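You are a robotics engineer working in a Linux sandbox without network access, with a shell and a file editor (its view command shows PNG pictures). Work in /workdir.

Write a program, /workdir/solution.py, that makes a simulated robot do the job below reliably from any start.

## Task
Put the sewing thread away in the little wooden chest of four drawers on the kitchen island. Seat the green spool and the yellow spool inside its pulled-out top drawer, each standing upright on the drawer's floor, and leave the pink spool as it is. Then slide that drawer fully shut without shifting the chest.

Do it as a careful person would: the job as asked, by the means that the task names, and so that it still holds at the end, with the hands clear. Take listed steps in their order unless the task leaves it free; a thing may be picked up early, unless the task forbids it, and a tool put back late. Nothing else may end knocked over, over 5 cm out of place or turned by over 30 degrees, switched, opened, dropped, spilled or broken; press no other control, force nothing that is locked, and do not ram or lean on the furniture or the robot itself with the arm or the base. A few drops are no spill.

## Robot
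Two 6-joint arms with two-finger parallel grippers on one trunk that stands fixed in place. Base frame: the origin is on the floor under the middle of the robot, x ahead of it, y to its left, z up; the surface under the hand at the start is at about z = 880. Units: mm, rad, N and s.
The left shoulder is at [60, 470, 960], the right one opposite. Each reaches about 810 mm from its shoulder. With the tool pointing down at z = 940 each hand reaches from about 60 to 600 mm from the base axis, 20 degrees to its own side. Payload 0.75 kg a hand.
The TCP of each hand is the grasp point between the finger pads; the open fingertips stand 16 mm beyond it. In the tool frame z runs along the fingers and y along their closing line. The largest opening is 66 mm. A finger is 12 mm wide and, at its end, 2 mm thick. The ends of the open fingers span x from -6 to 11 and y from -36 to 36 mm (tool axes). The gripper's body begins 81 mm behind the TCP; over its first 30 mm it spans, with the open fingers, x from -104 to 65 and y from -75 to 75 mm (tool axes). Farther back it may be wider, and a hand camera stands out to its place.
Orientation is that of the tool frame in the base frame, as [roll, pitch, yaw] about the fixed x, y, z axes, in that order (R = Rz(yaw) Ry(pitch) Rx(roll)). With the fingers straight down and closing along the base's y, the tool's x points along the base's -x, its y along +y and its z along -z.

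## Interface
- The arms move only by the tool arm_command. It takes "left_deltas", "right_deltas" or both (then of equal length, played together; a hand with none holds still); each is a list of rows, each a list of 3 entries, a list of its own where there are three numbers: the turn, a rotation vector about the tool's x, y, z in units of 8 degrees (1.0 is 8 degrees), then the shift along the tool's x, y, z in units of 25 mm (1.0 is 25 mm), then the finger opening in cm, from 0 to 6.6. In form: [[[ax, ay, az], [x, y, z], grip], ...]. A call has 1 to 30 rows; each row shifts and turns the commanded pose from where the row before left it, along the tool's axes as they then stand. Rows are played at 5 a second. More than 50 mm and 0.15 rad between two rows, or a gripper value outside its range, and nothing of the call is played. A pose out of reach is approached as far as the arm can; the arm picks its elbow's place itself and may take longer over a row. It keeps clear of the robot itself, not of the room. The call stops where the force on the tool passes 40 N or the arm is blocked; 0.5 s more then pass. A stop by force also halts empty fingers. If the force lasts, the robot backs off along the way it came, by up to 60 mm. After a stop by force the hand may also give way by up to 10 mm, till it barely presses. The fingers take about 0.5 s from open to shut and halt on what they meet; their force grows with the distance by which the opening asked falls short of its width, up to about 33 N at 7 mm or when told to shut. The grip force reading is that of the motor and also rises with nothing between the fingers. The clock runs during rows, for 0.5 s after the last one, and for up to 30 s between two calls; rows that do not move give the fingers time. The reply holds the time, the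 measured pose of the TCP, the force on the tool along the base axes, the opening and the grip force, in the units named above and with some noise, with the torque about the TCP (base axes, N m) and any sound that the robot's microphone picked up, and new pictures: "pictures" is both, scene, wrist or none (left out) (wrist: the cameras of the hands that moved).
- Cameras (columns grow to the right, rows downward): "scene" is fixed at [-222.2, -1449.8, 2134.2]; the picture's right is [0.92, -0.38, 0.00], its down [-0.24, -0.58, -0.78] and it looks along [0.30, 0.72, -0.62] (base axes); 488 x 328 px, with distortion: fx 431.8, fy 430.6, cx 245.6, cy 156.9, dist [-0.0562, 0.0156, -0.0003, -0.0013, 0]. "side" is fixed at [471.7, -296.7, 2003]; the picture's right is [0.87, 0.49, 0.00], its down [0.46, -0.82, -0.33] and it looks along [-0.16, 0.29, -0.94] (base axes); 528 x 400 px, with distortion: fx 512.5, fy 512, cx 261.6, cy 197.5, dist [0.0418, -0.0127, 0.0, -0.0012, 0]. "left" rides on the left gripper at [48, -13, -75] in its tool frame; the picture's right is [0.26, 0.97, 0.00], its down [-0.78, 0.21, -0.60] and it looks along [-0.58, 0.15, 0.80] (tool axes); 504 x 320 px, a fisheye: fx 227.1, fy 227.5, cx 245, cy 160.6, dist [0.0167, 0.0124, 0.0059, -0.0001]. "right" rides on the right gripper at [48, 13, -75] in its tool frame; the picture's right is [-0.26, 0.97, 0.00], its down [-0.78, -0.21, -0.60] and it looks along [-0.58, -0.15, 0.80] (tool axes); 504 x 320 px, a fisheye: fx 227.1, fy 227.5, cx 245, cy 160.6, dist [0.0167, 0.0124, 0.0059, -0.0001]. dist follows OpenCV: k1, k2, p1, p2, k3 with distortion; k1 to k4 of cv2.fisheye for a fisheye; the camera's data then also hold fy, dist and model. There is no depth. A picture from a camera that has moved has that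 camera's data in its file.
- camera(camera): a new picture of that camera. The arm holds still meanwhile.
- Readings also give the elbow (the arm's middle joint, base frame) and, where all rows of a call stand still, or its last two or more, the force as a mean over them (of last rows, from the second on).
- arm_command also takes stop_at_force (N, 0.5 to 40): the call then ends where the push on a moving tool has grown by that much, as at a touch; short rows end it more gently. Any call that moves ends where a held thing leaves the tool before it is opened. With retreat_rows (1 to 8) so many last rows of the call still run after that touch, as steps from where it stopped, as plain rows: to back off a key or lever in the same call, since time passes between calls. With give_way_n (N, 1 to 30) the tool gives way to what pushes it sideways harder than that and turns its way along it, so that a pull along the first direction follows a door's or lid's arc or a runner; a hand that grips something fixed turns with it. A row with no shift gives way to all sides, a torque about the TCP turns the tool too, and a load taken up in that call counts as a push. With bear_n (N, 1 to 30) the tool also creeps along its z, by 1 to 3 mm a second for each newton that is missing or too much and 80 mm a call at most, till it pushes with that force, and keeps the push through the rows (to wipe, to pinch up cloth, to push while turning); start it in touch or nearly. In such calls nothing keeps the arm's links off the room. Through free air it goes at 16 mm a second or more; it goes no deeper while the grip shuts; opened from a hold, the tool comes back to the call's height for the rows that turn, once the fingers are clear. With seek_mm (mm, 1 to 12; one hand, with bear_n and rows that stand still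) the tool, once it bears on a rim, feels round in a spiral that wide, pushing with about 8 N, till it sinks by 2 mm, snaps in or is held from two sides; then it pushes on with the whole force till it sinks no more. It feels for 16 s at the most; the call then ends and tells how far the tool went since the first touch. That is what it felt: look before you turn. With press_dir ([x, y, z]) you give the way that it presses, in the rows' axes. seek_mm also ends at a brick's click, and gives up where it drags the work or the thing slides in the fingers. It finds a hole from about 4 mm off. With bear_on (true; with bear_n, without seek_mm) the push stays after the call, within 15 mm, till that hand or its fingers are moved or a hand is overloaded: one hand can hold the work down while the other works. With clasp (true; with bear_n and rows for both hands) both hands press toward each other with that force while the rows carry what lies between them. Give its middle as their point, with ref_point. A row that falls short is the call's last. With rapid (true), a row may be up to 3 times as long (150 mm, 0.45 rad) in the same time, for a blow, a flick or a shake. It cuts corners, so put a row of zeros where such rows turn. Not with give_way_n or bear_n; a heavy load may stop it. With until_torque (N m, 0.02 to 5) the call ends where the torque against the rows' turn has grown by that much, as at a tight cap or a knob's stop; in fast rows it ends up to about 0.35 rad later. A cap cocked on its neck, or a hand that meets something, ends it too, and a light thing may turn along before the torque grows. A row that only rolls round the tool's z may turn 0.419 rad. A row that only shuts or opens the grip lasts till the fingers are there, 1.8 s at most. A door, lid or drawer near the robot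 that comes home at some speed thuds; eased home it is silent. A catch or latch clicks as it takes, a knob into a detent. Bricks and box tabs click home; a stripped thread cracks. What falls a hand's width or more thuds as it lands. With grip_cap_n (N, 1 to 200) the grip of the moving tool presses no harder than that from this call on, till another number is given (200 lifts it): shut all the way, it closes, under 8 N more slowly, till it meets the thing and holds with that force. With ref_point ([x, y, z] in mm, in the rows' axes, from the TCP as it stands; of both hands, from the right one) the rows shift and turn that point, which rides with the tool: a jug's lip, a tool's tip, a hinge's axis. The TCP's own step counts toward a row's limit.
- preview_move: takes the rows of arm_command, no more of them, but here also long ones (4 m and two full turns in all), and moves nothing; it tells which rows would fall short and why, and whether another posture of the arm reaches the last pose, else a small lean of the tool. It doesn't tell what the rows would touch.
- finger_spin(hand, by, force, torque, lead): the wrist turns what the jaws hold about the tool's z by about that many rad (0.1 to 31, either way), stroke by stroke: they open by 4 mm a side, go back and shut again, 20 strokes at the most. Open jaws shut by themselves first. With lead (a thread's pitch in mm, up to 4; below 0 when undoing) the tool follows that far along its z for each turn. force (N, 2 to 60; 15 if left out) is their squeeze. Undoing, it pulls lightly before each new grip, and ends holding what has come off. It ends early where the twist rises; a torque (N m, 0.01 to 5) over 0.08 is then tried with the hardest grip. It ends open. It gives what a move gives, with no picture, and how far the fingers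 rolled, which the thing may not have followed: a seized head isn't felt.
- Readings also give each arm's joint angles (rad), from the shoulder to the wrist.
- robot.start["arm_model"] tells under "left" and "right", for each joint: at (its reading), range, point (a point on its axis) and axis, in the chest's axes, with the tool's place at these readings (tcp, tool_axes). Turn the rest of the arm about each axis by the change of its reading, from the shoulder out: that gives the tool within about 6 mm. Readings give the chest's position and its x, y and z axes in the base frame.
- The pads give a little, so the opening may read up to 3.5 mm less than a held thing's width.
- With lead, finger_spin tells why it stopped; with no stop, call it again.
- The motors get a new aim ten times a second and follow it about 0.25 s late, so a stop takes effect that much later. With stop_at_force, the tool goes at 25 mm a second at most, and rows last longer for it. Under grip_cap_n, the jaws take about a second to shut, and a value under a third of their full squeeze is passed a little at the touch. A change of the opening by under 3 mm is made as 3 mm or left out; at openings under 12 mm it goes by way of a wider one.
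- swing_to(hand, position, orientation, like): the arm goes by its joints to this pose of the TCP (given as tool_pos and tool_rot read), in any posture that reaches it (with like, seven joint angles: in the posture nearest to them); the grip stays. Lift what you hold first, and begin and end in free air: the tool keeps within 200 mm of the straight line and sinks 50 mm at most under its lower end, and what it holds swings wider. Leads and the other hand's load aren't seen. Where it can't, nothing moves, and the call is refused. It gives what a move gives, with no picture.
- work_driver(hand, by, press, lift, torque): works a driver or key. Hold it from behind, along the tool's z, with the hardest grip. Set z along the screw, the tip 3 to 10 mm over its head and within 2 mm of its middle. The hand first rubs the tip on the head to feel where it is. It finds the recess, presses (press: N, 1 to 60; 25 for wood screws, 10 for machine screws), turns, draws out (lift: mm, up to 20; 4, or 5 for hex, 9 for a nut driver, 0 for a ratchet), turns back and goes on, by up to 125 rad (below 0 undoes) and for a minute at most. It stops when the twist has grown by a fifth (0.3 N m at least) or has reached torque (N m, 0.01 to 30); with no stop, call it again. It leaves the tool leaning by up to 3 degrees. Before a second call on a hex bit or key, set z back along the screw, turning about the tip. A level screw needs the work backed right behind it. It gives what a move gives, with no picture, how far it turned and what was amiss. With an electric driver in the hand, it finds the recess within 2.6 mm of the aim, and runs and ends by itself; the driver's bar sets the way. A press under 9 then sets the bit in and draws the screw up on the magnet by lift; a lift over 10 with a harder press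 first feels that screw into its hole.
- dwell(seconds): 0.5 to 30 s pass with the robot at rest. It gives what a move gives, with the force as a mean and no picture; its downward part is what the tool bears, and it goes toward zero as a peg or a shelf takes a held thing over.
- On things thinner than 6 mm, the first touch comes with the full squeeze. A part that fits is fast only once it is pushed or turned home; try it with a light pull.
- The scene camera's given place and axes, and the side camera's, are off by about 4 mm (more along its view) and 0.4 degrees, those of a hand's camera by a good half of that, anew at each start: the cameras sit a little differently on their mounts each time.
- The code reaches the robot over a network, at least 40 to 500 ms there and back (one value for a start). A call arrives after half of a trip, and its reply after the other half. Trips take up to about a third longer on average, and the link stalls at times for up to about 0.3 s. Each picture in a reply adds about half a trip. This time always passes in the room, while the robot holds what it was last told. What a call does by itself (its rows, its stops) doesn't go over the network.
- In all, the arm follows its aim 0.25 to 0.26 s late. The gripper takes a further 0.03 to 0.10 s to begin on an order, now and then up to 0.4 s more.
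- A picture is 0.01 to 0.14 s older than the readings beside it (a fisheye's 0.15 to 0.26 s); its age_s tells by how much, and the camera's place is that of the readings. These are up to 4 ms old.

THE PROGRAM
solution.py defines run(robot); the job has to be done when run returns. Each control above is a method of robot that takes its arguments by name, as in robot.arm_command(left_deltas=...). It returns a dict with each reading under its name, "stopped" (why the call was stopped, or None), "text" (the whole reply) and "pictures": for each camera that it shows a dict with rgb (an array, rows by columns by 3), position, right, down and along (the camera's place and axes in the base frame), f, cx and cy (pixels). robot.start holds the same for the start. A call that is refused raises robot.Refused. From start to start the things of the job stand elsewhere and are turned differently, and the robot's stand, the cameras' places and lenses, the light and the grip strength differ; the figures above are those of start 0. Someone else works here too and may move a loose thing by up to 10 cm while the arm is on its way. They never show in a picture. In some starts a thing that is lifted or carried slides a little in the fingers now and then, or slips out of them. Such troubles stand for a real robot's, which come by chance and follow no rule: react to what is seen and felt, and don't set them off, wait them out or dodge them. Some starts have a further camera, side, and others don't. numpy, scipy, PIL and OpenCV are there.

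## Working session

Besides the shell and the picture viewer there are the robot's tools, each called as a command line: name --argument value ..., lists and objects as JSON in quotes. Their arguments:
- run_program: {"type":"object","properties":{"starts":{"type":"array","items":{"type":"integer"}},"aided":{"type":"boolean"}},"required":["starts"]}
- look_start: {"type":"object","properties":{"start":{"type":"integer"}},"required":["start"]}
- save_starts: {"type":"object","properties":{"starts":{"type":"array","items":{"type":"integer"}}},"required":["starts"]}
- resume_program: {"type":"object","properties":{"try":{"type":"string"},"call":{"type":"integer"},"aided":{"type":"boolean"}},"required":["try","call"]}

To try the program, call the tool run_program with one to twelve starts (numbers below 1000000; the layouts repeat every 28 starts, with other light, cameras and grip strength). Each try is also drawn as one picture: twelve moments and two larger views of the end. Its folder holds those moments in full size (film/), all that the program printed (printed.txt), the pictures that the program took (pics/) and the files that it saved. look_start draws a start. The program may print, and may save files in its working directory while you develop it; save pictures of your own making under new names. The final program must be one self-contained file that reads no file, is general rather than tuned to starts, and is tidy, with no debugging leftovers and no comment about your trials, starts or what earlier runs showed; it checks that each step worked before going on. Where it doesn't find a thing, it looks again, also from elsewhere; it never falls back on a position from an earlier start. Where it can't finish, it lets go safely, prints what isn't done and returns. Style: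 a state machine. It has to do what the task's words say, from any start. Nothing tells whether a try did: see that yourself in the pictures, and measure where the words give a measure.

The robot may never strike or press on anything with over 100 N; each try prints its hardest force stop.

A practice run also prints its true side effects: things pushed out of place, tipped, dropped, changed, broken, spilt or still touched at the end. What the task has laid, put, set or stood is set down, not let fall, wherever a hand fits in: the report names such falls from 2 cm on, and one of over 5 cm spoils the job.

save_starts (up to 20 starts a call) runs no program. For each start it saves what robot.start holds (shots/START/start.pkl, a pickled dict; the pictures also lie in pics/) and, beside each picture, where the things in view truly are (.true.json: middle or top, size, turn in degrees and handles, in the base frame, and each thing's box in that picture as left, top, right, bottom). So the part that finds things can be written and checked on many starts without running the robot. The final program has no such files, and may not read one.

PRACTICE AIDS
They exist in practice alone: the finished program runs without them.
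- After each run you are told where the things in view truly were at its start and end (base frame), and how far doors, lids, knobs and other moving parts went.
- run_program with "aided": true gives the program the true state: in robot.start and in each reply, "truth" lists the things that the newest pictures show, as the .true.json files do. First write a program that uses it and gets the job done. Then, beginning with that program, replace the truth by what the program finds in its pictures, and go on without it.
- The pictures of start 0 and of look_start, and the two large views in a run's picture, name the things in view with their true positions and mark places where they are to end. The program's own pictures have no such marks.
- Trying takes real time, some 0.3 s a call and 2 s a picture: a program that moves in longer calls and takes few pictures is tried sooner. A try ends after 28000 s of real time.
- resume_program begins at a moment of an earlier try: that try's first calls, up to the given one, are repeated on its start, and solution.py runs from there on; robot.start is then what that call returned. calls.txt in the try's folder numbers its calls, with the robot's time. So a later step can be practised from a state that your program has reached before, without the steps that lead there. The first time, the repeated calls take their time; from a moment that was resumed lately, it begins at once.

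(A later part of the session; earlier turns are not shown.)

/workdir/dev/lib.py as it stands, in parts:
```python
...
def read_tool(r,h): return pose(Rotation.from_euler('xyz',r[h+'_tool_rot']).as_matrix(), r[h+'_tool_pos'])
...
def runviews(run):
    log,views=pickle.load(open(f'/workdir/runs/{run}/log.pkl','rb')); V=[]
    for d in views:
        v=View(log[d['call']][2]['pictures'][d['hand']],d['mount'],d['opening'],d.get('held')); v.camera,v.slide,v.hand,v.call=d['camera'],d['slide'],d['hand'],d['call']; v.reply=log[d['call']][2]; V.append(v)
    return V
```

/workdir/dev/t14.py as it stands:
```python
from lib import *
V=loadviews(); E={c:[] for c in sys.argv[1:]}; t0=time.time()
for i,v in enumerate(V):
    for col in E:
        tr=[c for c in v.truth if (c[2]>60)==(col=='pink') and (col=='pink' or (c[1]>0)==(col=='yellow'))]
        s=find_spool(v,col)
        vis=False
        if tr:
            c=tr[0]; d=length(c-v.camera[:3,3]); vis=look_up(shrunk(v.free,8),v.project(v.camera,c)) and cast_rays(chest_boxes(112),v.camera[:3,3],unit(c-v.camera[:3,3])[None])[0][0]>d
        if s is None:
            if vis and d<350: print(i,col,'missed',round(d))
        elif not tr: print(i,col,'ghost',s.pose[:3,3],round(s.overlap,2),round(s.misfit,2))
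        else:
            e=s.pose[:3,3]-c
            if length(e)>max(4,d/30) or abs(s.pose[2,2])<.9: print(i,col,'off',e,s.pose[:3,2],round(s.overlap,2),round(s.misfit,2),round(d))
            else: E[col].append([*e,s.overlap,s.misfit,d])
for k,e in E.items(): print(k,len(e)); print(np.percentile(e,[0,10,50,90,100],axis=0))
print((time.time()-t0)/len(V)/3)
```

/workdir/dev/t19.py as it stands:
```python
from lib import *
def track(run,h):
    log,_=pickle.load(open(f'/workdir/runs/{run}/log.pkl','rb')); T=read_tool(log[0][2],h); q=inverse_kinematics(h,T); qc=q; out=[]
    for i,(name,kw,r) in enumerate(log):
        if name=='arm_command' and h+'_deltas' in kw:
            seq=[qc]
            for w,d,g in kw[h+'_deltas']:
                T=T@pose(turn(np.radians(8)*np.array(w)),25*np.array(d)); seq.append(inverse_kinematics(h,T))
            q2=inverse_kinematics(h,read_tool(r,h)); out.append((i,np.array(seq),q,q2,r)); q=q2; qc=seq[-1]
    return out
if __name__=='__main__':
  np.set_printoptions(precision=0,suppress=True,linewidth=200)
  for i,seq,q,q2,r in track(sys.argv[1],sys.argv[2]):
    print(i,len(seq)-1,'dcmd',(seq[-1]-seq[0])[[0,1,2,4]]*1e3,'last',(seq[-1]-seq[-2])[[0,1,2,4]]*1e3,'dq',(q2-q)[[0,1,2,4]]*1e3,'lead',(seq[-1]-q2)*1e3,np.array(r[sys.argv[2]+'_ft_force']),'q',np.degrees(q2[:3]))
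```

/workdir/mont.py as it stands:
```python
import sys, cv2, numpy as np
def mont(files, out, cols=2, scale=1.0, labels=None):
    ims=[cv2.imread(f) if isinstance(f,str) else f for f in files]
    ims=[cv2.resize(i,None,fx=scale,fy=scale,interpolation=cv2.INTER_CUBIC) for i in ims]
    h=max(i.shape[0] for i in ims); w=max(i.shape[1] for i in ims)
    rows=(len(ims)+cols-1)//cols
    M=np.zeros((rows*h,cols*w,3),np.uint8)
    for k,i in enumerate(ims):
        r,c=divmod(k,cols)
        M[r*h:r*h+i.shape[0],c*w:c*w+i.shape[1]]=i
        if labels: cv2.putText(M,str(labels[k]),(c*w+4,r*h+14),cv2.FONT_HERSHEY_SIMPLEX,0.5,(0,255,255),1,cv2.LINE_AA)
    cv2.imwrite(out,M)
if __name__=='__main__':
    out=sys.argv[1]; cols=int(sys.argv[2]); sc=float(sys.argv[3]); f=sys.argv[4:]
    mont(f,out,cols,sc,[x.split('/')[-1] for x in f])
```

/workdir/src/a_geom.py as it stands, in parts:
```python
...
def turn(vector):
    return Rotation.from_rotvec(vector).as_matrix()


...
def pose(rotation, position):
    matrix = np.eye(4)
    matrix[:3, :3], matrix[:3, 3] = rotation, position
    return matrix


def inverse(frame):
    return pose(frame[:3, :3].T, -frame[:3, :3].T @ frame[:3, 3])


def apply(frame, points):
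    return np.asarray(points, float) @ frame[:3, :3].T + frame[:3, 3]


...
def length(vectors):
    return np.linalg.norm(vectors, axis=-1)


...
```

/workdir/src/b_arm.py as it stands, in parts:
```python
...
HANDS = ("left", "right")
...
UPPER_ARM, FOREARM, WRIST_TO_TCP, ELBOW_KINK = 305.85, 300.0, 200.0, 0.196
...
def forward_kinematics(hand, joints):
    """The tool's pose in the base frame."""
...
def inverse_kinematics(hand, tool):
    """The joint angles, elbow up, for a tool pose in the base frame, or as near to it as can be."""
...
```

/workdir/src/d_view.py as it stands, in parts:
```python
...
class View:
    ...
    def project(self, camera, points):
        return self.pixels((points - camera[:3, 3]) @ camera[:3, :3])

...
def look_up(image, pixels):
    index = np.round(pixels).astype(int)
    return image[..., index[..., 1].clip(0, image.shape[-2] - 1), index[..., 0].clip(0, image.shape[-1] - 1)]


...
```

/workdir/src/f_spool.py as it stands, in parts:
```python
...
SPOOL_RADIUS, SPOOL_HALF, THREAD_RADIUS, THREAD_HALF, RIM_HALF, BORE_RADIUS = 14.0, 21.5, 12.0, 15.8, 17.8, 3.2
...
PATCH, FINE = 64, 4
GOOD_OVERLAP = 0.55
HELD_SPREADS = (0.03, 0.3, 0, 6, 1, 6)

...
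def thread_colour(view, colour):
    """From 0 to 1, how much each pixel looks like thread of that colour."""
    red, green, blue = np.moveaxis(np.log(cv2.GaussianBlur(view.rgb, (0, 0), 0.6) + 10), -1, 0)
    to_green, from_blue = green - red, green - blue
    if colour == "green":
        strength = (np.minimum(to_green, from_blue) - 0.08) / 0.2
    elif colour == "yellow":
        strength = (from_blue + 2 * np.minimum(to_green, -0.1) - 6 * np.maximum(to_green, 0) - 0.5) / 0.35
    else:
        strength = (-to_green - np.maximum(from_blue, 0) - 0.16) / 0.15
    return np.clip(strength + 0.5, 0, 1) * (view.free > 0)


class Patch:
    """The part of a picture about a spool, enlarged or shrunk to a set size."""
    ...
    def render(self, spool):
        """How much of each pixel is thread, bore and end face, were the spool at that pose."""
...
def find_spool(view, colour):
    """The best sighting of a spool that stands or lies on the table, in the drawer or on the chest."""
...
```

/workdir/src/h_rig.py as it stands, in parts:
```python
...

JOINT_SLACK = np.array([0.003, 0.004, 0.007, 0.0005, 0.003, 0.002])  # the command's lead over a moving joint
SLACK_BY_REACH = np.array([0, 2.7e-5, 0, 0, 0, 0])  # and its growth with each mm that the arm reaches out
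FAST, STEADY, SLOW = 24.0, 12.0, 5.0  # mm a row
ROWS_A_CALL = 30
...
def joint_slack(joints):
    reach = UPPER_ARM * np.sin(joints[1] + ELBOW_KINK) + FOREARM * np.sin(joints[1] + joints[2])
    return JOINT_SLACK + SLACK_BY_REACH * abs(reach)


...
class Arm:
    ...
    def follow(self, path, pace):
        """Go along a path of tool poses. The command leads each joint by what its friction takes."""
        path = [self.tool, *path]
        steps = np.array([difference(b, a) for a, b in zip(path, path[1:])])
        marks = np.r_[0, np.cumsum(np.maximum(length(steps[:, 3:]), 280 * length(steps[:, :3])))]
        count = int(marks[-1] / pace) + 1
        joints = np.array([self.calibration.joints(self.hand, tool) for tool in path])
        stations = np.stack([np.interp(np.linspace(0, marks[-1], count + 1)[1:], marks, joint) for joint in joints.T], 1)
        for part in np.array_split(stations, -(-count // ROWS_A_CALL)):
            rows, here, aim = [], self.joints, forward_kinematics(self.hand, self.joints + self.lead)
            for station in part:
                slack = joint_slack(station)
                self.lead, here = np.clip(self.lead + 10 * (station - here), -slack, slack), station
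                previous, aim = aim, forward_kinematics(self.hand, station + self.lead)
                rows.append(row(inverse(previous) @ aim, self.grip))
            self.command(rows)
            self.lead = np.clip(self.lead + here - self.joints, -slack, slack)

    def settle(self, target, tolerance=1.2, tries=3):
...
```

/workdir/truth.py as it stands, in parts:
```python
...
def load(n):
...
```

```bash
cd /workdir && cut -c1-130 runs/009_start11/trace.txt
```

```text
== survey  c0
       move c1 r [-190. -340.  250.] err [-1.1  0.8 -1.3] 0.6
       move c2 l [-150.  110.  260.] err [ 0.1 -1.3 -3.5] 0.6
 v0 c3 l ok 317/377 s111.9 [-89,-281,21] [-33,235,21] [1,58,101]
     yellow [-33.6 234.4  21.5]  0.77 0.24
     pink [  1.8  57.2 101. ]  0.83 0.19
       move c4 l [-130.  290.  210.] err [0.1 0.6 0.1] 0.1
 v1 c5 l ok 159/199 s112.8 [-89,-281,21] [-33,235,21] [1,58,101]
     yellow [-33.5 234.6  21.5]  0.78 0.23
       move c6 l [-190.  340.  250.] err [ 0.2  0.5 -0.1] 0.6
       move c7 r [-150. -270.  220.] err [ 0.3 -3.1 -0.1] 0.3
 v2 c8 r ok 150/241 s112.7 [-89,-281,21] [-33,235,21] [1,58,101]
     green [ -89.6 -284.    21.5]  0.77 0.25
       move c9 r [-130. -170.  190.] err [ 1.7 -2.  -1.9] 0.7
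 v3 c10 r ok 323/479 s112.9 [-89,-281,21] [-33,235,21] [1,58,101]
     green [ -87.9 -280.7   21.5]  0.78 0.24
     pink [  0.2  55.2 101. ]  0.84 0.18
== choose  c10
== reach green c10
       move c11 r [ -88. -281.   86.] err [-1.1  3.6 -1.8] 0.7
 v4 c12 r ok 58/67 s112.9 [-89,-281,21] [-33,235,21] [1,58,101]
     green [ -87.2 -281.4   21.5]  0.92 0.09
   plan right tilt 25 h30 room 12.0 None worth 10.4
== grasp green c12
       move c13 r [ -87. -281.   86.] err [-0.1 -0.7 -2.2] 0.3
       move c14 r [ -87. -281.   56.] err [-0.  -0.5  0.8] 0.6
       move c15 r [ -87. -281.   41.] err [-0.1 -0.7 -0.6] 0.2
 v5 c16 r ok 46/66 s112.9 [-89,-281,21] [-33,235,21] [1,58,101]
     green [ -88.  -282.3   21.4]  0.94 0.06
 v6 c18 r no 0/0 s112.9 [-88,-282,22] [-33,235,21] [1,58,101]
     held [ -87.3 -283.1   21.8] t3 in tool [ 6.  -0.2 15.2] 22 0.97 0.04 op 23.5
== carry green c18
       move c19 r [ -88. -283.   83.] err [-0.3  0.6 -2.1] 0.4
       move c20 r [ -88. -283.  204.] err [-1.3  1.1  0.5] 0.3
       move c21 r [-54.  50. 204.] err [-0.8  0.4 -5.1] 1.1
   place h 80 [-53.9  49.9 101. ] room 10.8 spare 14
== set_down green c21
 v7 c22 r ok 89/155 s112.8 [-56,52,183]t4 [-33,235,21] [1,58,101]
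     held [-55.7  50.8 183.6] t6 in tool [ 6.3 -0.2 14.6] 22 0.96 0.04 op 23.5
       move c23 r [-54.  50. 167.] err [-1.3  2.9 -9.2] 1.1
 v8 c24 r ok 120/160 s112.8 [-56,54,142]t2 [-33,235,21] [1,58,101]
     held [-54.8  53.1 142.2] t1 in tool [ 6.4 -0.2 14.4] 22 0.93 0.07 op 23.5
       move c25 r [-54.  51. 133.] err [  1.1   1.4 -13.4] 1.2
 v9 c26 r ok 103/153 s112.9 [-54,52,103]t4 [-33,235,21] [1,58,101]
     held [-51.9  53.8 103.1] t3 in tool [ 4.  -0.4 15.9] 18 0.89 0.11 op 23.5
       move c27 r [-55.  49. 122.] err [-0.8  0.5  0.4] 0.3
 v10 c28 r ok 110/167 s113.0 [-57,49,107]t7 [-33,235,21] [1,58,101]
     held [-54.3  51.  105.6] t0 in tool [ 3.6 -0.7 16.9] 18 0.91 0.10 op 23.5
       move c29 r [-55.  48. 118.] err [-0.5  0.5  0.5] 0.3
 v11 c30 r ok 119/171 s113.1 [-57,48,103]t6 [-33,235,21] [1,58,101]
     held [-53.4  52.9 100.5] t2 in tool [ 1.7 -1.1 18.7] 16 0.86 0.15 op 23.5
== release green c30
       move c32 r [-55.  49. 168.] err [ 2.   0.1 -5. ] 0.3
== verify green c32
 v12 c34 r ok 128/187 s113.3 [-57,44,101] [-33,235,21] [1,58,101]
     yellow [-34.4 230.7  21.5]  0.67 0.37
     pink [  2.   58.4 100.9]  0.87 0.15
     yellow [-34.4 230.7  21.5]  0.67 0.37
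== choose green c34
== search green c34
       move c35 r [-190. -340.  250.] err [-1.5 -2.4 -0.7] 1.8
       move c36 l [-60. 110. 200.] err [-0.1  2.6 -3. ] 1.0
 v13 c37 l ok 348/437 s112.8 [-57,44,101] [-33,235,21] [1,58,101]
     green [-56.4  43.5 100.9]  0.73 0.28
== choose green c37
== reach yellow c37
       move c38 l [-32. 228.  86.] err [ 2.5 -2.4 -0.7] 0.7
 v14 c39 l ok 47/47 s112.8 [-57,44,101] [-33,235,21] [1,58,101]
     yellow [-34.7 236.2  21.5]  0.73 0.30
   plan left tilt 0 h-40 room 12.0 None worth 4.7
== grasp yellow c39
       move c40 l [-32. 234.  85.] err [ 0.2  2.  -7.3] 0.9
       move c41 l [-32. 234.  85.] err [-0.7  2.9 -3.5] 0.8
       move c42 l [-32. 234.  85.] err [ 0.7  0.8 -0.2] 0.1
       move c43 l [-32. 234.  55.] err [-0.8 -1.9  4.4] 0.7
       move c44 l [-32. 234.  40.] err [ 1.2 -1.6 -0.2] 0.5
       move c45 l [-32. 234.  40.] err [ 0.2  0.3 -0.8] 0.2
 v15 c46 l ok 35/35 s112.8 [-57,44,101] [-33,235,21] [1,58,101]
     yellow [-34.3 236.5  21.5]  0.87 0.14
 v16 c48 l no 23/23 s112.8 [-57,44,101] [-34,236,22] [1,58,101]
     held [-35.  236.9  21.5] t1 in tool [ 2.4 -0.1 17.3] -2 0.93 0.09 op 23.8
== carry yellow c48
       move c49 l [-33. 235.  84.] err [-0.   0.2 -4.5] 0.5
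       move c50 l [-33. 235. 205.] err [-2.3 -0.9  2.1] 0.6
       move c51 l [-87.  50. 204.] err [-1.3 -2.4 -1.9] 0.7
   place h 0 [-89.8  49.9 101. ] room 6.5 spare 37
== set_down yellow c51
 v17 c52 l ok 83/134 s112.8 [-57,44,101] [-90,46,185]t1 [1,58,101]
     held [-90.2  46.6 185.2] t1 in tool [ 2.9 -0.  16.4] -1 0.94 0.09 op 23.8
       move c53 l [-86.  50. 167.] err [  0.9  -4.1 -11.2] 1.0
 v18 c54 l ok 90/130 s112.7 [-57,44,101] [-88,45,139]t2 [1,58,101]
     held [-88.3  45.4 139.9] t1 in tool [ 3.  -0.  16.1] -2 0.94 0.09 op 23.8
       move c55 l [-86.  50. 133.] err [-0.8  0.   0.7] 0.6
 v19 c56 l ok 101/158 s112.7 [-57,44,101] [-91,50,117]t2 [1,58,101]
     held [-87.6  50.  118.8] t10 in tool [ 0.3 -0.3 14.7] -12 0.67 0.38 op 23.8
       move c57 l [-87.  50. 120.] err [0.4 1.7 2.6] 0.7
 v20 c58 l ok 56/84 s112.7 [-57,44,101] [-92,51,107]t11 [1,58,101]
     held NONE op 23.8
       move c59 l [-87.  50. 115.] err [1.2 0.7 3.7] 0.5
 v21 c60 l ok 52/76 s112.7 [-57,44,101] [-92,50,103]t12 [1,58,101]
     held NONE op 23.5
       move c61 l [-87.  50. 115.] err [0.8 0.2 3.6] 0.5
 v22 c62 l ok 51/75 s112.7 [-57,44,101] [-93,50,103]t11 [1,58,101]
     held NONE op 23.5
       move c63 l [-87.  50. 115.] err [-0.  -1.   3.5] 0.6
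== release yellow c63
       move c65 l [-89.  50. 151.] err [-0.6 -0.7  0.9] 0.6
== verify yellow c65
 v23 c67 l ok 105/132 s112.7 [-56,44,101] [-95,49,101] [1,58,101]
     pink [  2.2  58.2 100.9]  0.82 0.18
== choose yellow c67
== search yellow c67
       move c68 l [-60. 110. 200.] err [-0.5  1.9 -0.4] 0.5
 v24 c70 l ok 345/432 s112.5 [-56,44,101] [-95,49,101] [1,58,101]
     yellow [-94.3  48.9 100.9]  0.61 0.40
== choose yellow c70
== meet_drawer yellow c70
       move c71 l [-162.   50.  109.] err [ 0.2 -0.4  1.3] 0.5
 v25 c72 l ok 127/161 s112.6 [-56,44,101] [-95,49,101] [1,58,101]
       move c73 r [-100. -140.  150.] err [-3.2 -6.8 -3. ] 1.0
 v26 c74 r ok 249/393 s112.6 [-56,44,101] [-95,49,101] [1,58,101]
== push yellow c74
       move c75 l [-99.  50. 109.] err [-5.  -1.9 -1.9] 0.6
 v27 c76 r ok 157/395 s80.0 [-24,44,101] [-63,49,101] [34,58,101] slide 79.5
       move c77 l [-69.  50. 109.] err [-1.4 -1.  -0.2] 0.2
 v28 c78 r ok 222/467 s45.7 [9,44,101] [-30,49,101] [67,58,101] slide 46.5
       move c79 l [-44.  50. 109.] err [ 0.6 -0.9  1. ] 0.3
 v29 c80 r ok 230/467 s19.3 [36,44,101] [-2,49,101] [94,58,101] slide 19.3
== ease_home yellow c80
 v30 c82 r ok 252/437 s4.4 [51,44,101] [12,49,101] [108,58,101] slide 5.0
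== ease_home yellow c82
 v31 c84 r ok 254/436 s0.9 [55,44,101] [16,49,101] [112,58,101] slide 1.3
== ease_home yellow c84
 v32 c86 r ok 247/437 s0.2 [56,44,101] [17,49,101] [113,58,101] slide -0.0
== withdraw yellow c86
 v33 c88 r ok 310/454 s-0.0 [56,44,101] [17,49,101] [113,58,101] slide 0.0
== finish yellow c88
       move c89 l [-190.  340.  250.] err [-4.9  6.5  7.8] 2.4
       move c90 r [-190. -340.  250.] err [-0.4 -0.7 -2.3] 1.0
```

View /workdir/runs/009_start11/film.png

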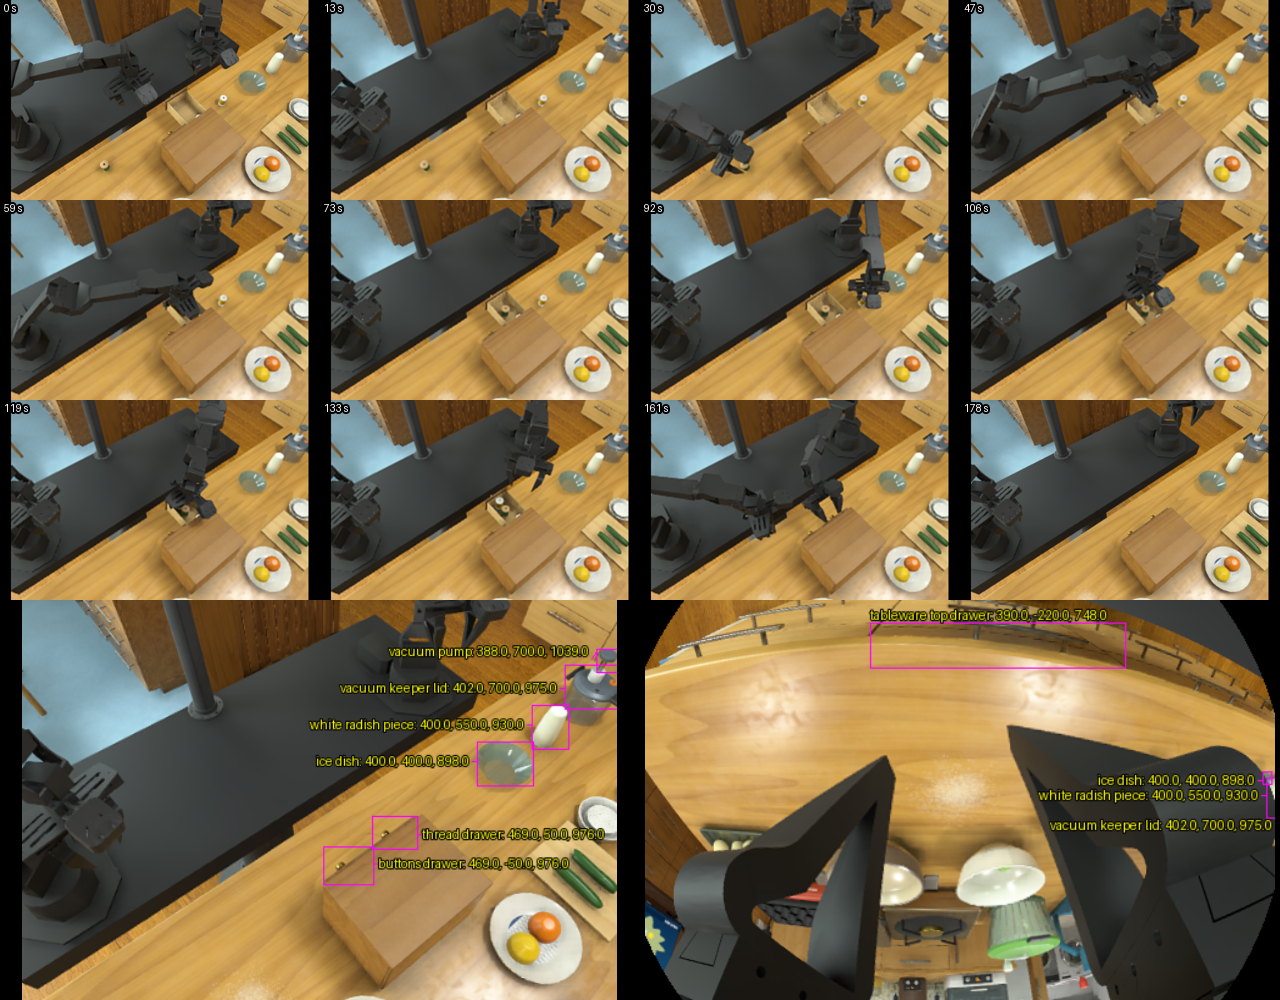

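```bash
cd /workdir/dev && cat > t24.py <<'EOF'
from lib import *
V=runviews(sys.argv[1]); log,D=pickle.load(open(f'/workdir/runs/{sys.argv[1]}/log.pkl','rb')); rows=[]
for i in map(int,sys.argv[2:]):
    v=V[i]; col=D[i]['colour']; th=thread_colour(v,col)
    a=np.clip((v.rgb[...,::-1]/255)**.6*255,0,255)[0:190,165:335]; b=np.dstack([th*255]*3)[0:190,165:335]
    rows.append(np.vstack([a,b]).astype(np.uint8))
cv2.imwrite('../v/m.png',cv2.resize(np.hstack(rows),None,fx=1.3,fy=1.3,interpolation=cv2.INTER_CUBIC))
EOF
python3 t24.py 009_start11 8 11 12 18 19 21 23
```

```text
(no output)
```

View /workdir/v/m.png

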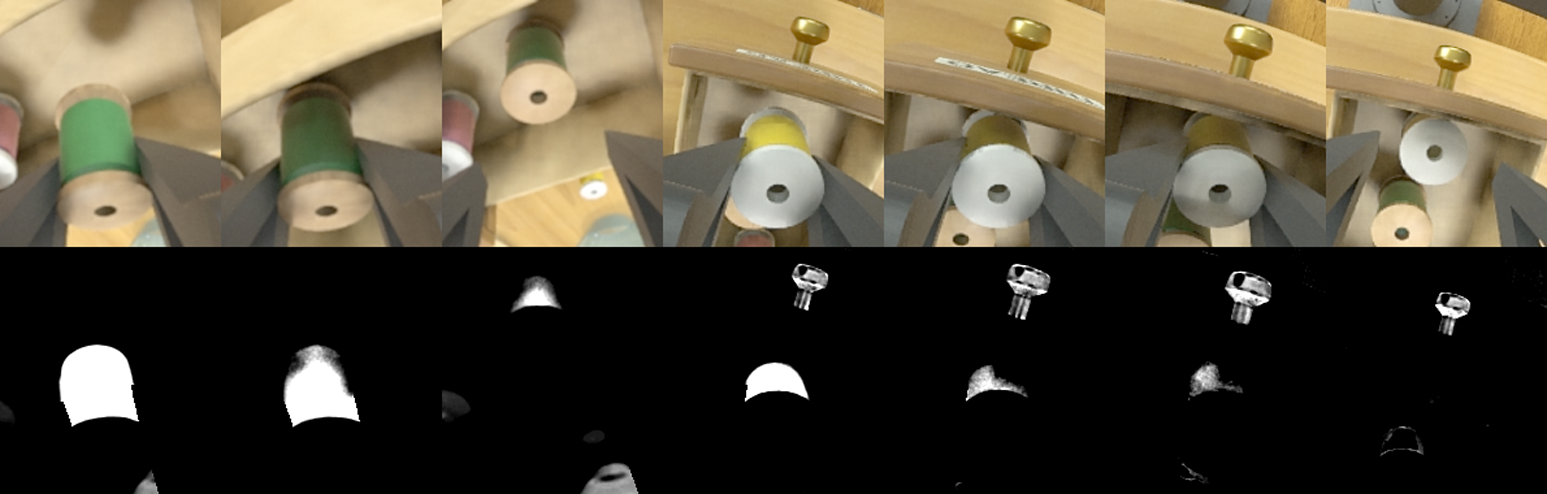

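```bash
cd /workdir/dev && python3 - <<'EOF'
from t19 import *
np.set_printoptions(precision=0,suppress=True,linewidth=200)
for h,rng in (('right',range(11,33)),('left',range(38,66))):
  for i,seq,q,q2,r in track('009_start11',h):
    if i in rng: print(h[0],i,len(seq)-1,'dcmd',(seq[-1]-seq[0])[[0,1,2,4]]*1e3,'last',(seq[-1]-seq[-2])[[1,2]]*1e3,'dq',(q2-q)[[0,1,2,4]]*1e3,'lead',(seq[-1]-q2)[[0,1,2,4]]*1e3,'q',np.degrees(q2[1:3]),'slack',joint_slack(q2)[1].round(3)*1e3)
EOF
```

```text
r 11 7 dcmd [-306. -273.  678. -688.] last [-35.  95.] dq [-291. -246.  661. -684.] lead [ -2. -13.   8. -12.] q [-15. 129.] slack 11.0
r 13 1 dcmd [-13.  -5.  -0.  -0.] last [-5. -0.] dq [-16.  -4.   8. -11.] lead [  1. -14.  -0.  -1.] q [-16. 129.] slack 11.0
r 14 6 dcmd [   4.   72.   64. -109.] last [9. 9.] dq [   5.   43.   62. -111.] lead [-0. 15.  2.  1.] q [-13. 133.] slack 11.0
r 15 4 dcmd [ -6.  36.  28. -57.] last [9. 6.] dq [ -7.  36.  25. -52.] lead [ 0. 15.  6. -3.] q [-11. 134.] slack 11.0
r 17 5 dcmd [0. 0. 0. 0.] last [0. 0.] dq [-2.  4.  4. -5.] lead [ 2. 11.  2.  1.] q [-11. 135.] slack 11.0
r 19 10 dcmd [   2. -103. -104.  177.] last [ -7. -10.] dq [ -0. -79. -87. 166.] lead [  5. -14. -15.  13.] q [-15. 130.] slack 11.0
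r 20 11 dcmd [   8.  -84. -347.  430.] last [ -0. -37.] dq [  10.  -90. -344.  433.] lead [  2.  -8. -18.  10.] q [-20. 110.] slack 11.0
r 21 30 dcmd [  362.  1075. -1407.   321.] last [ 39. -53.] dq [  361.  1055. -1407.   328.] lead [  3.  13. -18.   3.] q [40. 29.] slack 18.0
r 23 7 dcmd [-5. 61. 14. 14.] last [ 8. -1.] dq [-1. 71. -7. 21.] lead [-2.  3.  3. -4.] q [44. 29.] slack 19.0
r 25 6 dcmd [ -2. -48. 155. -97.] last [-4. 21.] dq [ -3. -14. 149. -95.] lead [ -2. -31.  10.  -6.] q [43. 37.] slack 19.0
r 27 3 dcmd [  15.   79. -112.  101.] last [ 14. -33.] dq [ 10.  38. -93.  91.] lead [  3.  10. -10.   5.] q [45. 32.] slack 19.0
r 29 1 dcmd [ -7. -59.  70. -44.] last [-59.  70.] dq [  0. -14.  40. -26.] lead [ -4. -35.  20. -13.] q [45. 34.] slack 19.0
r 31 3 dcmd [0. 0. 0. 0.] last [0. 0.] dq [ -2.  -1. -12.   9.] lead [ -2. -35.  32. -22.] q [45. 34.] slack 19.0
r 32 10 dcmd [ -0. -47. -63.  15.] last [-7.  0.] dq [ -2. -43. -40.   4.] lead [ -0. -38.   9. -10.] q [42. 31.] slack 18.0
l 38 7 dcmd [211.  68. 258.  28.] last [10. 36.] dq [208.  72. 237.  22.] lead [ 1.  8. 18. -5.] q [13. 91.] slack 15.0
l 40 2 dcmd [ 11. -41.  27. -11.] last [-11.  13.] dq [ 14.  -9.  34. -11.] lead [ -2. -24.  10.  -5.] q [13. 93.] slack 15.0
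l 41 2 dcmd [ -6. -13. -14.   6.] last [-6. -4.] dq [-1. -9. -1.  7.] lead [ -7. -28.  -3.  -6.] q [12. 93.] slack 15.0
l 42 1 dcmd [-4. -4. -7. -6.] last [-4. -7.] dq [-1. -4. -5. -4.] lead [ -9. -28.  -4.  -8.] q [12. 93.] slack 15.0
l 43 6 dcmd [ -2.  61.  74. -92.] last [ 6. 10.] dq [ -7.  19.  61. -91.] lead [-4. 14.  9. -9.] q [13. 97.] slack 15.0
l 44 4 dcmd [  6.  29.  27. -45.] last [7. 7.] dq [  3.  31.  25. -51.] lead [-1. 12. 10. -3.] q [15. 98.] slack 15.0
l 45 1 dcmd [  2. -21.   2.   6.] last [-21.   2.] dq [3. 1. 1. 8.] lead [ -2. -10.  12.  -5.] q [15. 98.] slack 15.0
l 47 5 dcmd [0. 0. 0. 0.] last [0. 0.] dq [ 1. -2.  5. -1.] lead [-3. -8.  7. -4.] q [15. 98.] slack 15.0
l 49 10 dcmd [  -1.  -55. -102.  139.] last [ -4. -10.] dq [  0. -39. -86. 134.] lead [ -3. -24.  -9.   1.] q [12. 93.] slack 15.0
l 50 11 dcmd [  -6.   -7. -371.  399.] last [  5. -45.] dq [  -6.  -48. -363.  393.] lead [ -4.  16. -17.   8.] q [10. 73.] slack 15.0
l 51 17 dcmd [-361.  490. -772.  281.] last [ 30. -48.] dq [-364.  500. -788.  294.] lead [-0.  7. -2. -5.] q [38. 28.] slack 18.0
l 53 7 dcmd [   6.  -93.  269. -171.] last [-7. 29.] dq [   3.  -51.  253. -168.] lead [  3. -35.  15.  -7.] q [35. 42.] slack 18.0
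l 55 5 dcmd [   5.  -57.  176. -129.] last [-10.  32.] dq [   1.  -54.  169. -121.] lead [  7. -38.  22. -15.] q [32. 52.] slack 18.0
l 57 10 dcmd [  56.  127. -113.  113.] last [  9. -10.] dq [ 60.  75. -82.  94.] lead [ 3. 13. -9.  4.] q [37. 47.] slack 18.0
l 59 2 dcmd [ -6.  12.  18. -10.] last [6. 2.] dq [ 1.  9. -4.  2.] lead [-5. 15. 13. -8.] q [37. 47.] slack 18.0
l 61 1 dcmd [-5.  3.  8. -5.] last [3. 8.] dq [-2. -2.  5. -5.] lead [-7. 21. 16. -8.] q [37. 47.] slack 18.0
l 63 1 dcmd [-2.  5.  3.  9.] last [5. 3.] dq [-4.  2. -4.  3.] lead [-5. 24. 23. -3.] q [37. 47.] slack 18.0
l 64 3 dcmd [0. 0. 0. 0.] last [0. 0.] dq [-5. 16. 16. -1.] lead [-0.  8.  7. -2.] q [38. 48.] slack 18.0
l 65 10 dcmd [   1.   49. -255.  190.] last [  9. -31.] dq [   1.   53. -251.  191.] lead [-1.  4.  3. -3.] q [41. 33.] slack 18.0
```

```bash
cd /workdir/dev && python3 - <<'EOF'
from t19 import *
np.set_printoptions(precision=1,suppress=True,linewidth=200)
for h,rng in (('right',range(21,30)),('left',range(51,58))):
  for i,seq,q,q2,r in track('009_start11',h):
    P=lambda q:forward_kinematics(h,q)[:3,3]
    if i in rng: print(h[0],i,'cmd d',P(seq[-1])-P(seq[0]),'act d',P(q2)-P(q),'cmd-act',P(seq[-1])-P(q2),np.array(r[h+'_joint angles']),q2.round(3).tolist())
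EOF
```

```text
r 21 cmd d [ 35.2 334.5 -13.3] act d [ 36.4 331.2  -3.3] cmd-act [-0.7  3.  -1.5] [ 1.   0.7  0.   0.5  0.2  1.5 -0.4] [0.982, 0.698, 0.512, 0.153, 1.511, -0.388]
r 23 cmd d [  3.6   0.1 -42.4] act d [  1.3   3.3 -41.2] cmd-act [ 1.6 -0.2 -2.7] [ 1.   0.8  0.   0.5  0.2  1.5 -0.4] [0.981, 0.769, 0.505, 0.159, 1.532, -0.393]
r 25 cmd d [  0.5  -3.6 -20.1] act d [  1.8  -1.7 -38.4] cmd-act [ 0.3 -2.1 15.6] [ 1.   0.8  0.   0.7  0.2  1.4 -0.4] [0.978, 0.755, 0.654, 0.156, 1.438, -0.416]
r 27 cmd d [ -3.4   0.5 -14.7] act d [-2.7 -2.7  3.6] cmd-act [-0.4  1.1 -2.8] [ 1.   0.8  0.   0.6  0.1  1.5 -0.4] [0.988, 0.793, 0.561, 0.128, 1.529, -0.401]
r 29 cmd d [ 1.4 -4.5 13.4] act d [-0.1 -0.7 -4.1] cmd-act [ 1.1 -2.7 14.7] [ 1.   0.8  0.   0.6  0.1  1.5 -0.4] [0.988, 0.779, 0.601, 0.127, 1.502, -0.405]
l 51 cmd d [ -51.9 -182.8   -5.6] act d [ -50.2 -183.2   -4.2] cmd-act [ 0.6 -1.9 -3. ] [1.  0.7 0.  0.5 0.1 2.  1. ] [-0.967, 0.668, 0.481, -0.056, 2.031, -1.045]
l 53 cmd d [ -0.5   3.6 -29.2] act d [  1.4  -1.6 -45.3] cmd-act [-1.4  3.3 13.1] [1.  0.6 0.  0.7 0.1 1.9 1. ] [-0.963, 0.617, 0.733, -0.06, 1.863, -1.04]
l 55 cmd d [ -1.6   4.  -23.1] act d [ -2.3   4.3 -22.4] cmd-act [-0.7  3.  12.4] [1.  0.6 0.  0.9 0.1 1.7 1. ] [-0.962, 0.563, 0.902, -0.058, 1.742, -1.036]
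l 57 cmd d [  2.4  -3.  -24.9] act d [ 1.3  1.3 -8.9] cmd-act [ 0.4 -1.3 -3.7] [0.9 0.6 0.  0.8 0.2 1.8 1. ] [-0.902, 0.638, 0.82, -0.206, 1.836, -1.008]
```

```bash
cd /workdir/dev && cat > t25.py <<'EOF'
from t19 import *
np.set_printoptions(precision=0,suppress=True,linewidth=200)
import pickle
def tr(run,h):
    d=pickle.load(open(f'/workdir/runs/{run}/log.pkl','rb')); log=d[0] if isinstance(d,tuple) else d
    T=read_tool(log[0][2],h); q=inverse_kinematics(h,T); qc=q; out=[]
    for i,(name,kw,r) in enumerate(log):
        if name=='arm_command' and kw.get(h+'_deltas'):
            if r.get('stopped'): break
            seq=[qc]
            for w,d,g in kw[h+'_deltas']:
                T=T@pose(turn(np.radians(8)*np.array(w)),25*np.array(d)); seq.append(inverse_kinematics(h,T))
            q2=inverse_kinematics(h,read_tool(r,h)); seq=np.array(seq); out.append((seq,q,q2)); q=q2; qc=seq[-1]
    return out
for run in sys.argv[1:]:
  for h in HANDS:
    R=[]
    for seq,q,q2 in tr(run,h):
        reach=UPPER_ARM*np.sin(q2[1]+ELBOW_KINK)+FOREARM*np.sin(q2[1]+q2[2])
        last=seq[-1]-seq[max(0,len(seq)-3)]; d=q2-q
        sg=np.where((np.abs(d)>.012)&(np.sign(d)==np.sign(last))&(np.abs(last)>.006),np.sign(d),0)
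        if q2[2]>.45: R.append([reach,*sg,*(seq[-1]-q2)*1e3])
    R=np.array(R); s=run[4:]+h[0]
    for j in (1,2):
      for g in (1,-1):
        k=R[:,1+j]==g; s+=' | j%d%+d'%(j,g)
        for lo,hi in ((0,340),(340,470),(470,700)):
            kk=k&(R[:,0]>lo)&(R[:,0]<hi); s+=' %4.0f'%np.median(R[kk,7+j]) if kk.any() else '    .'
    print(s)
EOF
python3 t25.py 005_start{11,12,14,19,25,26} 006_start11 008_start12 009_start11
```

```text
start11l | j1+1   17   12    . | j1-1  -14  -25    . | j2+1    5   11    . | j2-1   -5  -14    .
start11r | j1+1    .   12    . | j1-1   -4  -14    . | j2+1   -3    6    . | j2-1    .   -9    .
start12l | j1+1   13   10    . | j1-1  -16  -26    . | j2+1    5    6    . | j2-1    .  -13    .
start12r | j1+1    .   13    . | j1-1   -6  -23    . | j2+1    2   13    . | j2-1    .  -12    .
start14l | j1+1    .    8    9 | j1-1  -10  -27    . | j2+1    4    8    3 | j2-1    .   -8    1
start14r | j1+1   15   12    . | j1-1   -9  -18    . | j2+1    6    7    . | j2-1  -15  -11    .
start19l | j1+1   11   12    . | j1-1  -18  -22    . | j2+1    5    0    . | j2-1   -7   -8    .
start19r | j1+1    .   12   14 | j1-1   -5  -15    . | j2+1    4    3    . | j2-1    .  -12  -16
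start25l | j1+1    8   11    . | j1-1  -18  -25    . | j2+1    5    5    . | j2-1    .  -13    .
start25r | j1+1    .    4  -10 | j1-1    .  -36    . | j2+1   -0    4    . | j2-1    .  -15    4
start26l | j1+1    .    9    . | j1-1  -20  -29    . | j2+1    7    9    . | j2-1    .   -5    .
start26r | j1+1    .   19    . | j1-1   -6  -13    . | j2+1    3    0    . | j2-1    .  -16    .
start11l | j1+1    .   12    . | j1-1   -2    .    . | j2+1    2    .    . | j2-1    .  -12    .
start11r | j1+1   13   20   12 | j1-1  -10    .  -27 | j2+1    6    .    8 | j2-1    .  -17    5
start12l | j1+1    .   11    . | j1-1    .  -28    . | j2+1    .    5    . | j2-1    .  -12  -14
start12r | j1+1    .   20    . | j1-1  -12    .    . | j2+1    4    .    . | j2-1    .    .    .
start11l | j1+1    .   11    7 | j1-1   -2  -25  -36 | j2+1    3   10   19 | j2-1    .  -10   -2
start11r | j1+1   15   15   10 | j1-1   -6    .  -35 | j2+1    1    .   15 | j2-1  -15  -11  -14
```

```bash
cd /workdir && python3 - <<'EOF'
p='src/h_rig.py'; s=open(p).read()
a=s.index("JOINT_SLACK = "); b=s.index("FAST, STEADY")
s=s[:a]+'''# How far the command leads each joint that moves down or up, and how that grows as the arm reaches out.
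JOINT_SLACK = np.array([[-3, 10, -8, -0.5, -3.5, -2], [3, 12, 8, 0.5, 3.5, 2]]) / 1000
SLACK_BY_REACH = np.array([[0, -7.6e-5, 0, 0, 0, 0], [0, -0.4e-5, 0, 0, 0, 0]])
'''+s[b:]
s=s.replace("SLACK_BY_REACH * abs(reach)","SLACK_BY_REACH * max(reach, 250)")
s=s.replace('''                slack = joint_slack(station)
                self.lead, here = np.clip(self.lead + 10 * (station - here), -slack, slack), station
''','''                self.lead, here = np.clip(self.lead + 12 * (station - here), *joint_slack(station)), station
''')
s=s.replace('''            self.lead = np.clip(self.lead + here - self.joints, -slack, slack)
''','')
open(p,'w').write(s)
EOF
cd dev; cat > t26.py <<'EOF'
from lib import *
V=runviews('009_start11')
for i,col,c in ((12,'green',(-57,44)),(13,'green',(-57,44)),(24,'green',(-56,44)),(24,'yellow',(-95,49)),(23,'yellow',(-95,49)),(21,'yellow',(-92,50)),(13,'pink',(1,58))):
    v=V[i]; P=pose(np.eye(3),[*c,101]); pa=Patch(v,thread_colour(v,col),P[:3,3]); th,bo,fa=pa.render(P)
    px=(pa.corner+pa.scale*np.stack(np.meshgrid(*[np.arange(PATCH)]*2),-1)).astype(np.float32)
    rgb=cv2.remap(cv2.GaussianBlur(v.rgb,(0,0),.8),px,None,cv2.INTER_LINEAR); L=np.log(rgb+3)
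    f=np.stack([rgb[...,0],L[...,1]-L[...,0],L[...,1]-L[...,2]],-1)
    a=f[(th>.9)&pa.shown]; b=f[(th+fa<.02)&pa.free&(rgb[...,0]<110)]
    print(i,col,'thread',np.percentile(a,[5,50,95],axis=0).T.round(2).tolist() if len(a) else None,'\n      dark around',np.percentile(b,[2,50,98],axis=0).T.round(2).tolist())
EOF
python3 t26.py
```

```text
12 green thread [[33.2, 39.42, 56.85], [-0.05, 0.08, 0.27], [0.64, 0.78, 0.85]] 
      dark around [[36.12, 70.92, 108.25], [-0.57, -0.26, -0.15], [0.21, 0.62, 0.92]]
13 green thread [[39.94, 42.38, 48.4], [0.14, 0.24, 0.35], [0.74, 0.83, 0.9]] 
      dark around [[29.84, 69.05, 107.11], [-0.38, -0.25, -0.19], [0.48, 0.68, 1.06]]
24 green thread [[34.87, 38.11, 47.11], [0.12, 0.24, 0.36], [0.74, 0.85, 1.07]] 
      dark around [[25.06, 67.78, 108.78], [-0.39, -0.24, -0.15], [0.34, 0.7, 1.66]]
24 yellow thread [[61.71, 84.06, 109.24], [-0.37, -0.25, -0.21], [1.19, 1.47, 1.69]] 
      dark around [[35.12, 79.66, 108.5], [-0.51, -0.19, 0.34], [0.38, 0.67, 2.02]]
23 yellow thread None 
      dark around [[32.27, 79.1, 109.27], [-0.49, -0.21, 0.13], [0.27, 0.6, 2.03]]
21 yellow thread None 
      dark around [[14.67, 49.56, 109.14], [-0.4, -0.26, 0.03], [0.29, 0.6, 1.06]]
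13 pink thread [[64.65, 84.17, 110.56], [-0.63, -0.56, -0.49], [0.11, 0.25, 0.44]] 
      dark around [[20.96, 54.86, 103.74], [-0.48, -0.32, -0.18], [0.5, 0.81, 1.21]]
```

```bash
cd /workdir && python3 - <<'EOF'
p='src/f_spool.py'; s=open(p).read()
a=s.index("    red, green, blue = "); b=s.index("    return np.clip(strength + 0.5")
s=s[:a]+'''    smooth = cv2.GaussianBlur(view.rgb, (0, 0), 0.7)
    red, green, blue = np.moveaxis(np.log(smooth + 5), -1, 0)
    to_green, from_blue = green - red, green - blue
    if colour == "green":
        shade = np.clip((90 - smooth[..., 0]) / 40, 0, 1)  # there the light comes off the wood and is browner
        strength = (np.minimum(to_green + 0.12 * shade, from_blue - 0.15 * shade) - 0.08) / 0.2
    elif colour == "yellow":
        strength = (from_blue + 2 * np.minimum(to_green, -0.1) - 6 * np.maximum(to_green, 0) - 0.53) / 0.35
    else:
        strength = (-to_green - np.maximum(from_blue, 0) - 0.16) / 0.15
'''+s[b:]
s+='''

def find_by_bore(view, spool, leeway=10.0):
    """The spool, slid across its axis so that the bore in its upper face lies on the picture's.

    The face shows well even in the drawer's shade, where the thread loses its colour.
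    """
    marks = np.arange(-leeway - 12, leeway + 12.1, 0.5)
    plane = np.stack(np.meshgrid(marks, marks, [SPOOL_HALF]), -1)[:, :, 0]
    pixels = view.project(view.camera, apply(spool, plane)).astype(np.float32)
    face = cv2.remap(view.brightness, pixels, None, cv2.INTER_LINEAR, borderMode=cv2.BORDER_REPLICATE)
    x, y = np.mgrid[-11:11.1:0.5, -11:11.1:0.5]
    radius, sector = np.hypot(x, y), np.round(np.arctan2(y, x) * 4 / np.pi) % 8
    kernels = [radius < BORE_RADIUS] + [(radius > 5) & (radius < 11) & (sector == k) for k in range(8)]
    bore, *rim = (cv2.filter2D(face, -1, kernel / kernel.sum()) for kernel in kernels)
    likely = (length(plane[..., :2]) < leeway) & (look_up(view.free, pixels) > 0)
    contrast = np.log(np.min(rim, 0) / bore) * likely
    if contrast.max() < BORE_CONTRAST:
        return None
    middle = np.average(plane, (0, 1), np.dstack([np.maximum(contrast - 0.7 * contrast.max(), 0)] * 3))
    return spool @ pose(np.eye(3), middle * [1, 1, 0])
'''
s=s.replace("GOOD_OVERLAP = 0.55\n","GOOD_OVERLAP, BORE_CONTRAST = 0.55, 0.2\n")
open(p,'w').write(s)
EOF
cd dev; python3 t14.py green yellow pink | cut -c1-150; cat > t27.py <<'EOF'
from lib import *
import lib
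V=runviews('009_start11'); log,D=pickle.load(open('/workdir/runs/009_start11/log.pkl','rb'))
def con(v,P):
    for c in np.arange(1.2,0,-.05):
        lib.BORE_CONTRAST=c; r=find_by_bore(v,P)
        if r is not None: return round(c,2),r[:3,3]-P[:3,3]
for i,v in enumerate(V[:25]):
    line=str(i)
    if D[i]['held'] is not None: line+=' held %s'%(con(v,v.camera@inverse(v.mount)@D[i]['held']),)
    else:
      for c in ((1,58),(-57,44),(-95,49),(-30,30),(-80,70)): r=con(v,pose(np.eye(3),[*c,101])); line+=' | %s'%('%s %s'%(r[0],r[1][:2].round(1)) if r else '-')
    print(line,[(c,s.pose[:3,3].round(1).tolist(),round(float(s.overlap),2)) for c in('green','yellow') for s in [find_spool(v,c)] if s and s.pose[2,3]>60 and D[i]['held'] is None])
EOF
python3 t27.py
```

```text
10 yellow off [5.94 1.77 0.5 ] [0. 0. 1.] 0.91 0.09 163
107 yellow off [5.33 3.83 0.49] [0. 0. 1.] 0.87 0.13 157
118 yellow off [-6.33 29.17  0.14] [0. 0. 1.] 0.65 0.35 597
120 yellow missed 343
133 yellow missed 331
green 83
[[ -3.62 -14.66   0.06   0.55   0.05 123.29]
 [ -0.18  -2.53   0.35   0.74   0.09 180.93]
 [  0.76  -0.29   0.45   0.84   0.18 340.47]
 [  1.89   0.6    0.49   0.92   0.27 458.55]
 [  3.31   9.43   0.52   0.95   0.45 620.92]]
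yellow 73
[[ -2.58  -3.37   0.23   0.55   0.11 105.64]
 [ -1.25  -0.85   0.36   0.64   0.15 160.64]
 [ -0.33   0.43   0.43   0.77   0.24 314.01]
 [  0.75   1.84   0.48   0.86   0.37 373.65]
 [  4.75   5.03   0.52   0.89   0.45 510.04]]
pink 100
[[ -1.94  -2.88  -0.11   0.74   0.09 191.81]
 [ -0.81  -1.51  -0.07   0.8    0.12 207.96]
 [  1.09  -0.46  -0.02   0.85   0.16 265.21]
 [  1.88   0.49   0.01   0.89   0.21 345.02]
 [  2.43   1.29   0.03   0.91   0.26 362.73]]
0.08963568619004003
0 | - | - | - | - | - []
1 | - | - | - | - | - []
2 | - | - | - | - | - []
3 | - | - | - | - | - []
4 | - | - | - | - | - []
5 | - | - | - | - | - []
6 held (np.float64(0.55), array([ 5.43,  2.  , -0.03])) []
7 held (np.float64(0.6), array([-0.3 ,  0.13, -0.01])) []
8 held (np.float64(0.6), array([-0.43,  0.02, -0.  ])) []
9 held (np.float64(0.55), array([-0.35, -0.07,  0.  ])) []
10 held (np.float64(0.5), array([-0.8, -0.4, -0. ])) []
11 held (np.float64(0.55), array([-0.79, -0.15, -0.  ])) []
12 | - | 0.8 [ 1.6 -0.2] | - | 0.05 [-5.1 -3. ] | - [('green', [-55.6, 44.1, 100.9], 0.68)]
13 | 0.15 [0.5 0.2] | 0.8 [ 0.4 -0.7] | - | - | 0.05 [6.8 3.2] [('green', [-56.8, 43.5, 100.9], 0.86)]
14 | - | - | - | - | - []
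15 | - | - | - | - | - []
16 held (np.float64(0.65), array([ 1.5 , -0.72, -0.01])) []
17 held (np.float64(0.55), array([ 0.03,  0.13, -0.  ])) []
18 held (np.float64(0.55), array([-0.1 , -0.14, -0.  ])) []
19 held (np.float64(0.5), array([-0.13, -0.23, -0.  ])) []
20 held (np.float64(0.35), array([0.5, 0.1, 0. ])) []
21 held (np.float64(0.3), array([ 0.39,  0.2 , -0.  ])) []
22 held (np.float64(0.35), array([ 0.33,  0.16, -0.  ])) []
23 | 0.2 [1.  0.3] | 0.9 [1.2 0.2] | 0.45 [0.  0.3] | - | 0.25 [-7.8  3.9] [('green', [-55.9, 43.7, 101.0], 0.64)]
24 | 0.2 [0.7 0. ] | 0.85 [ 0.9 -0.4] | 0.5 [-0.2 -0.2] | - | 0.05 [-1.2 -4.8] [('green', [-56.3, 43.8, 100.9], 0.86), ('yellow', [-94.8, 48.9, 100.9], 0.7)]
```

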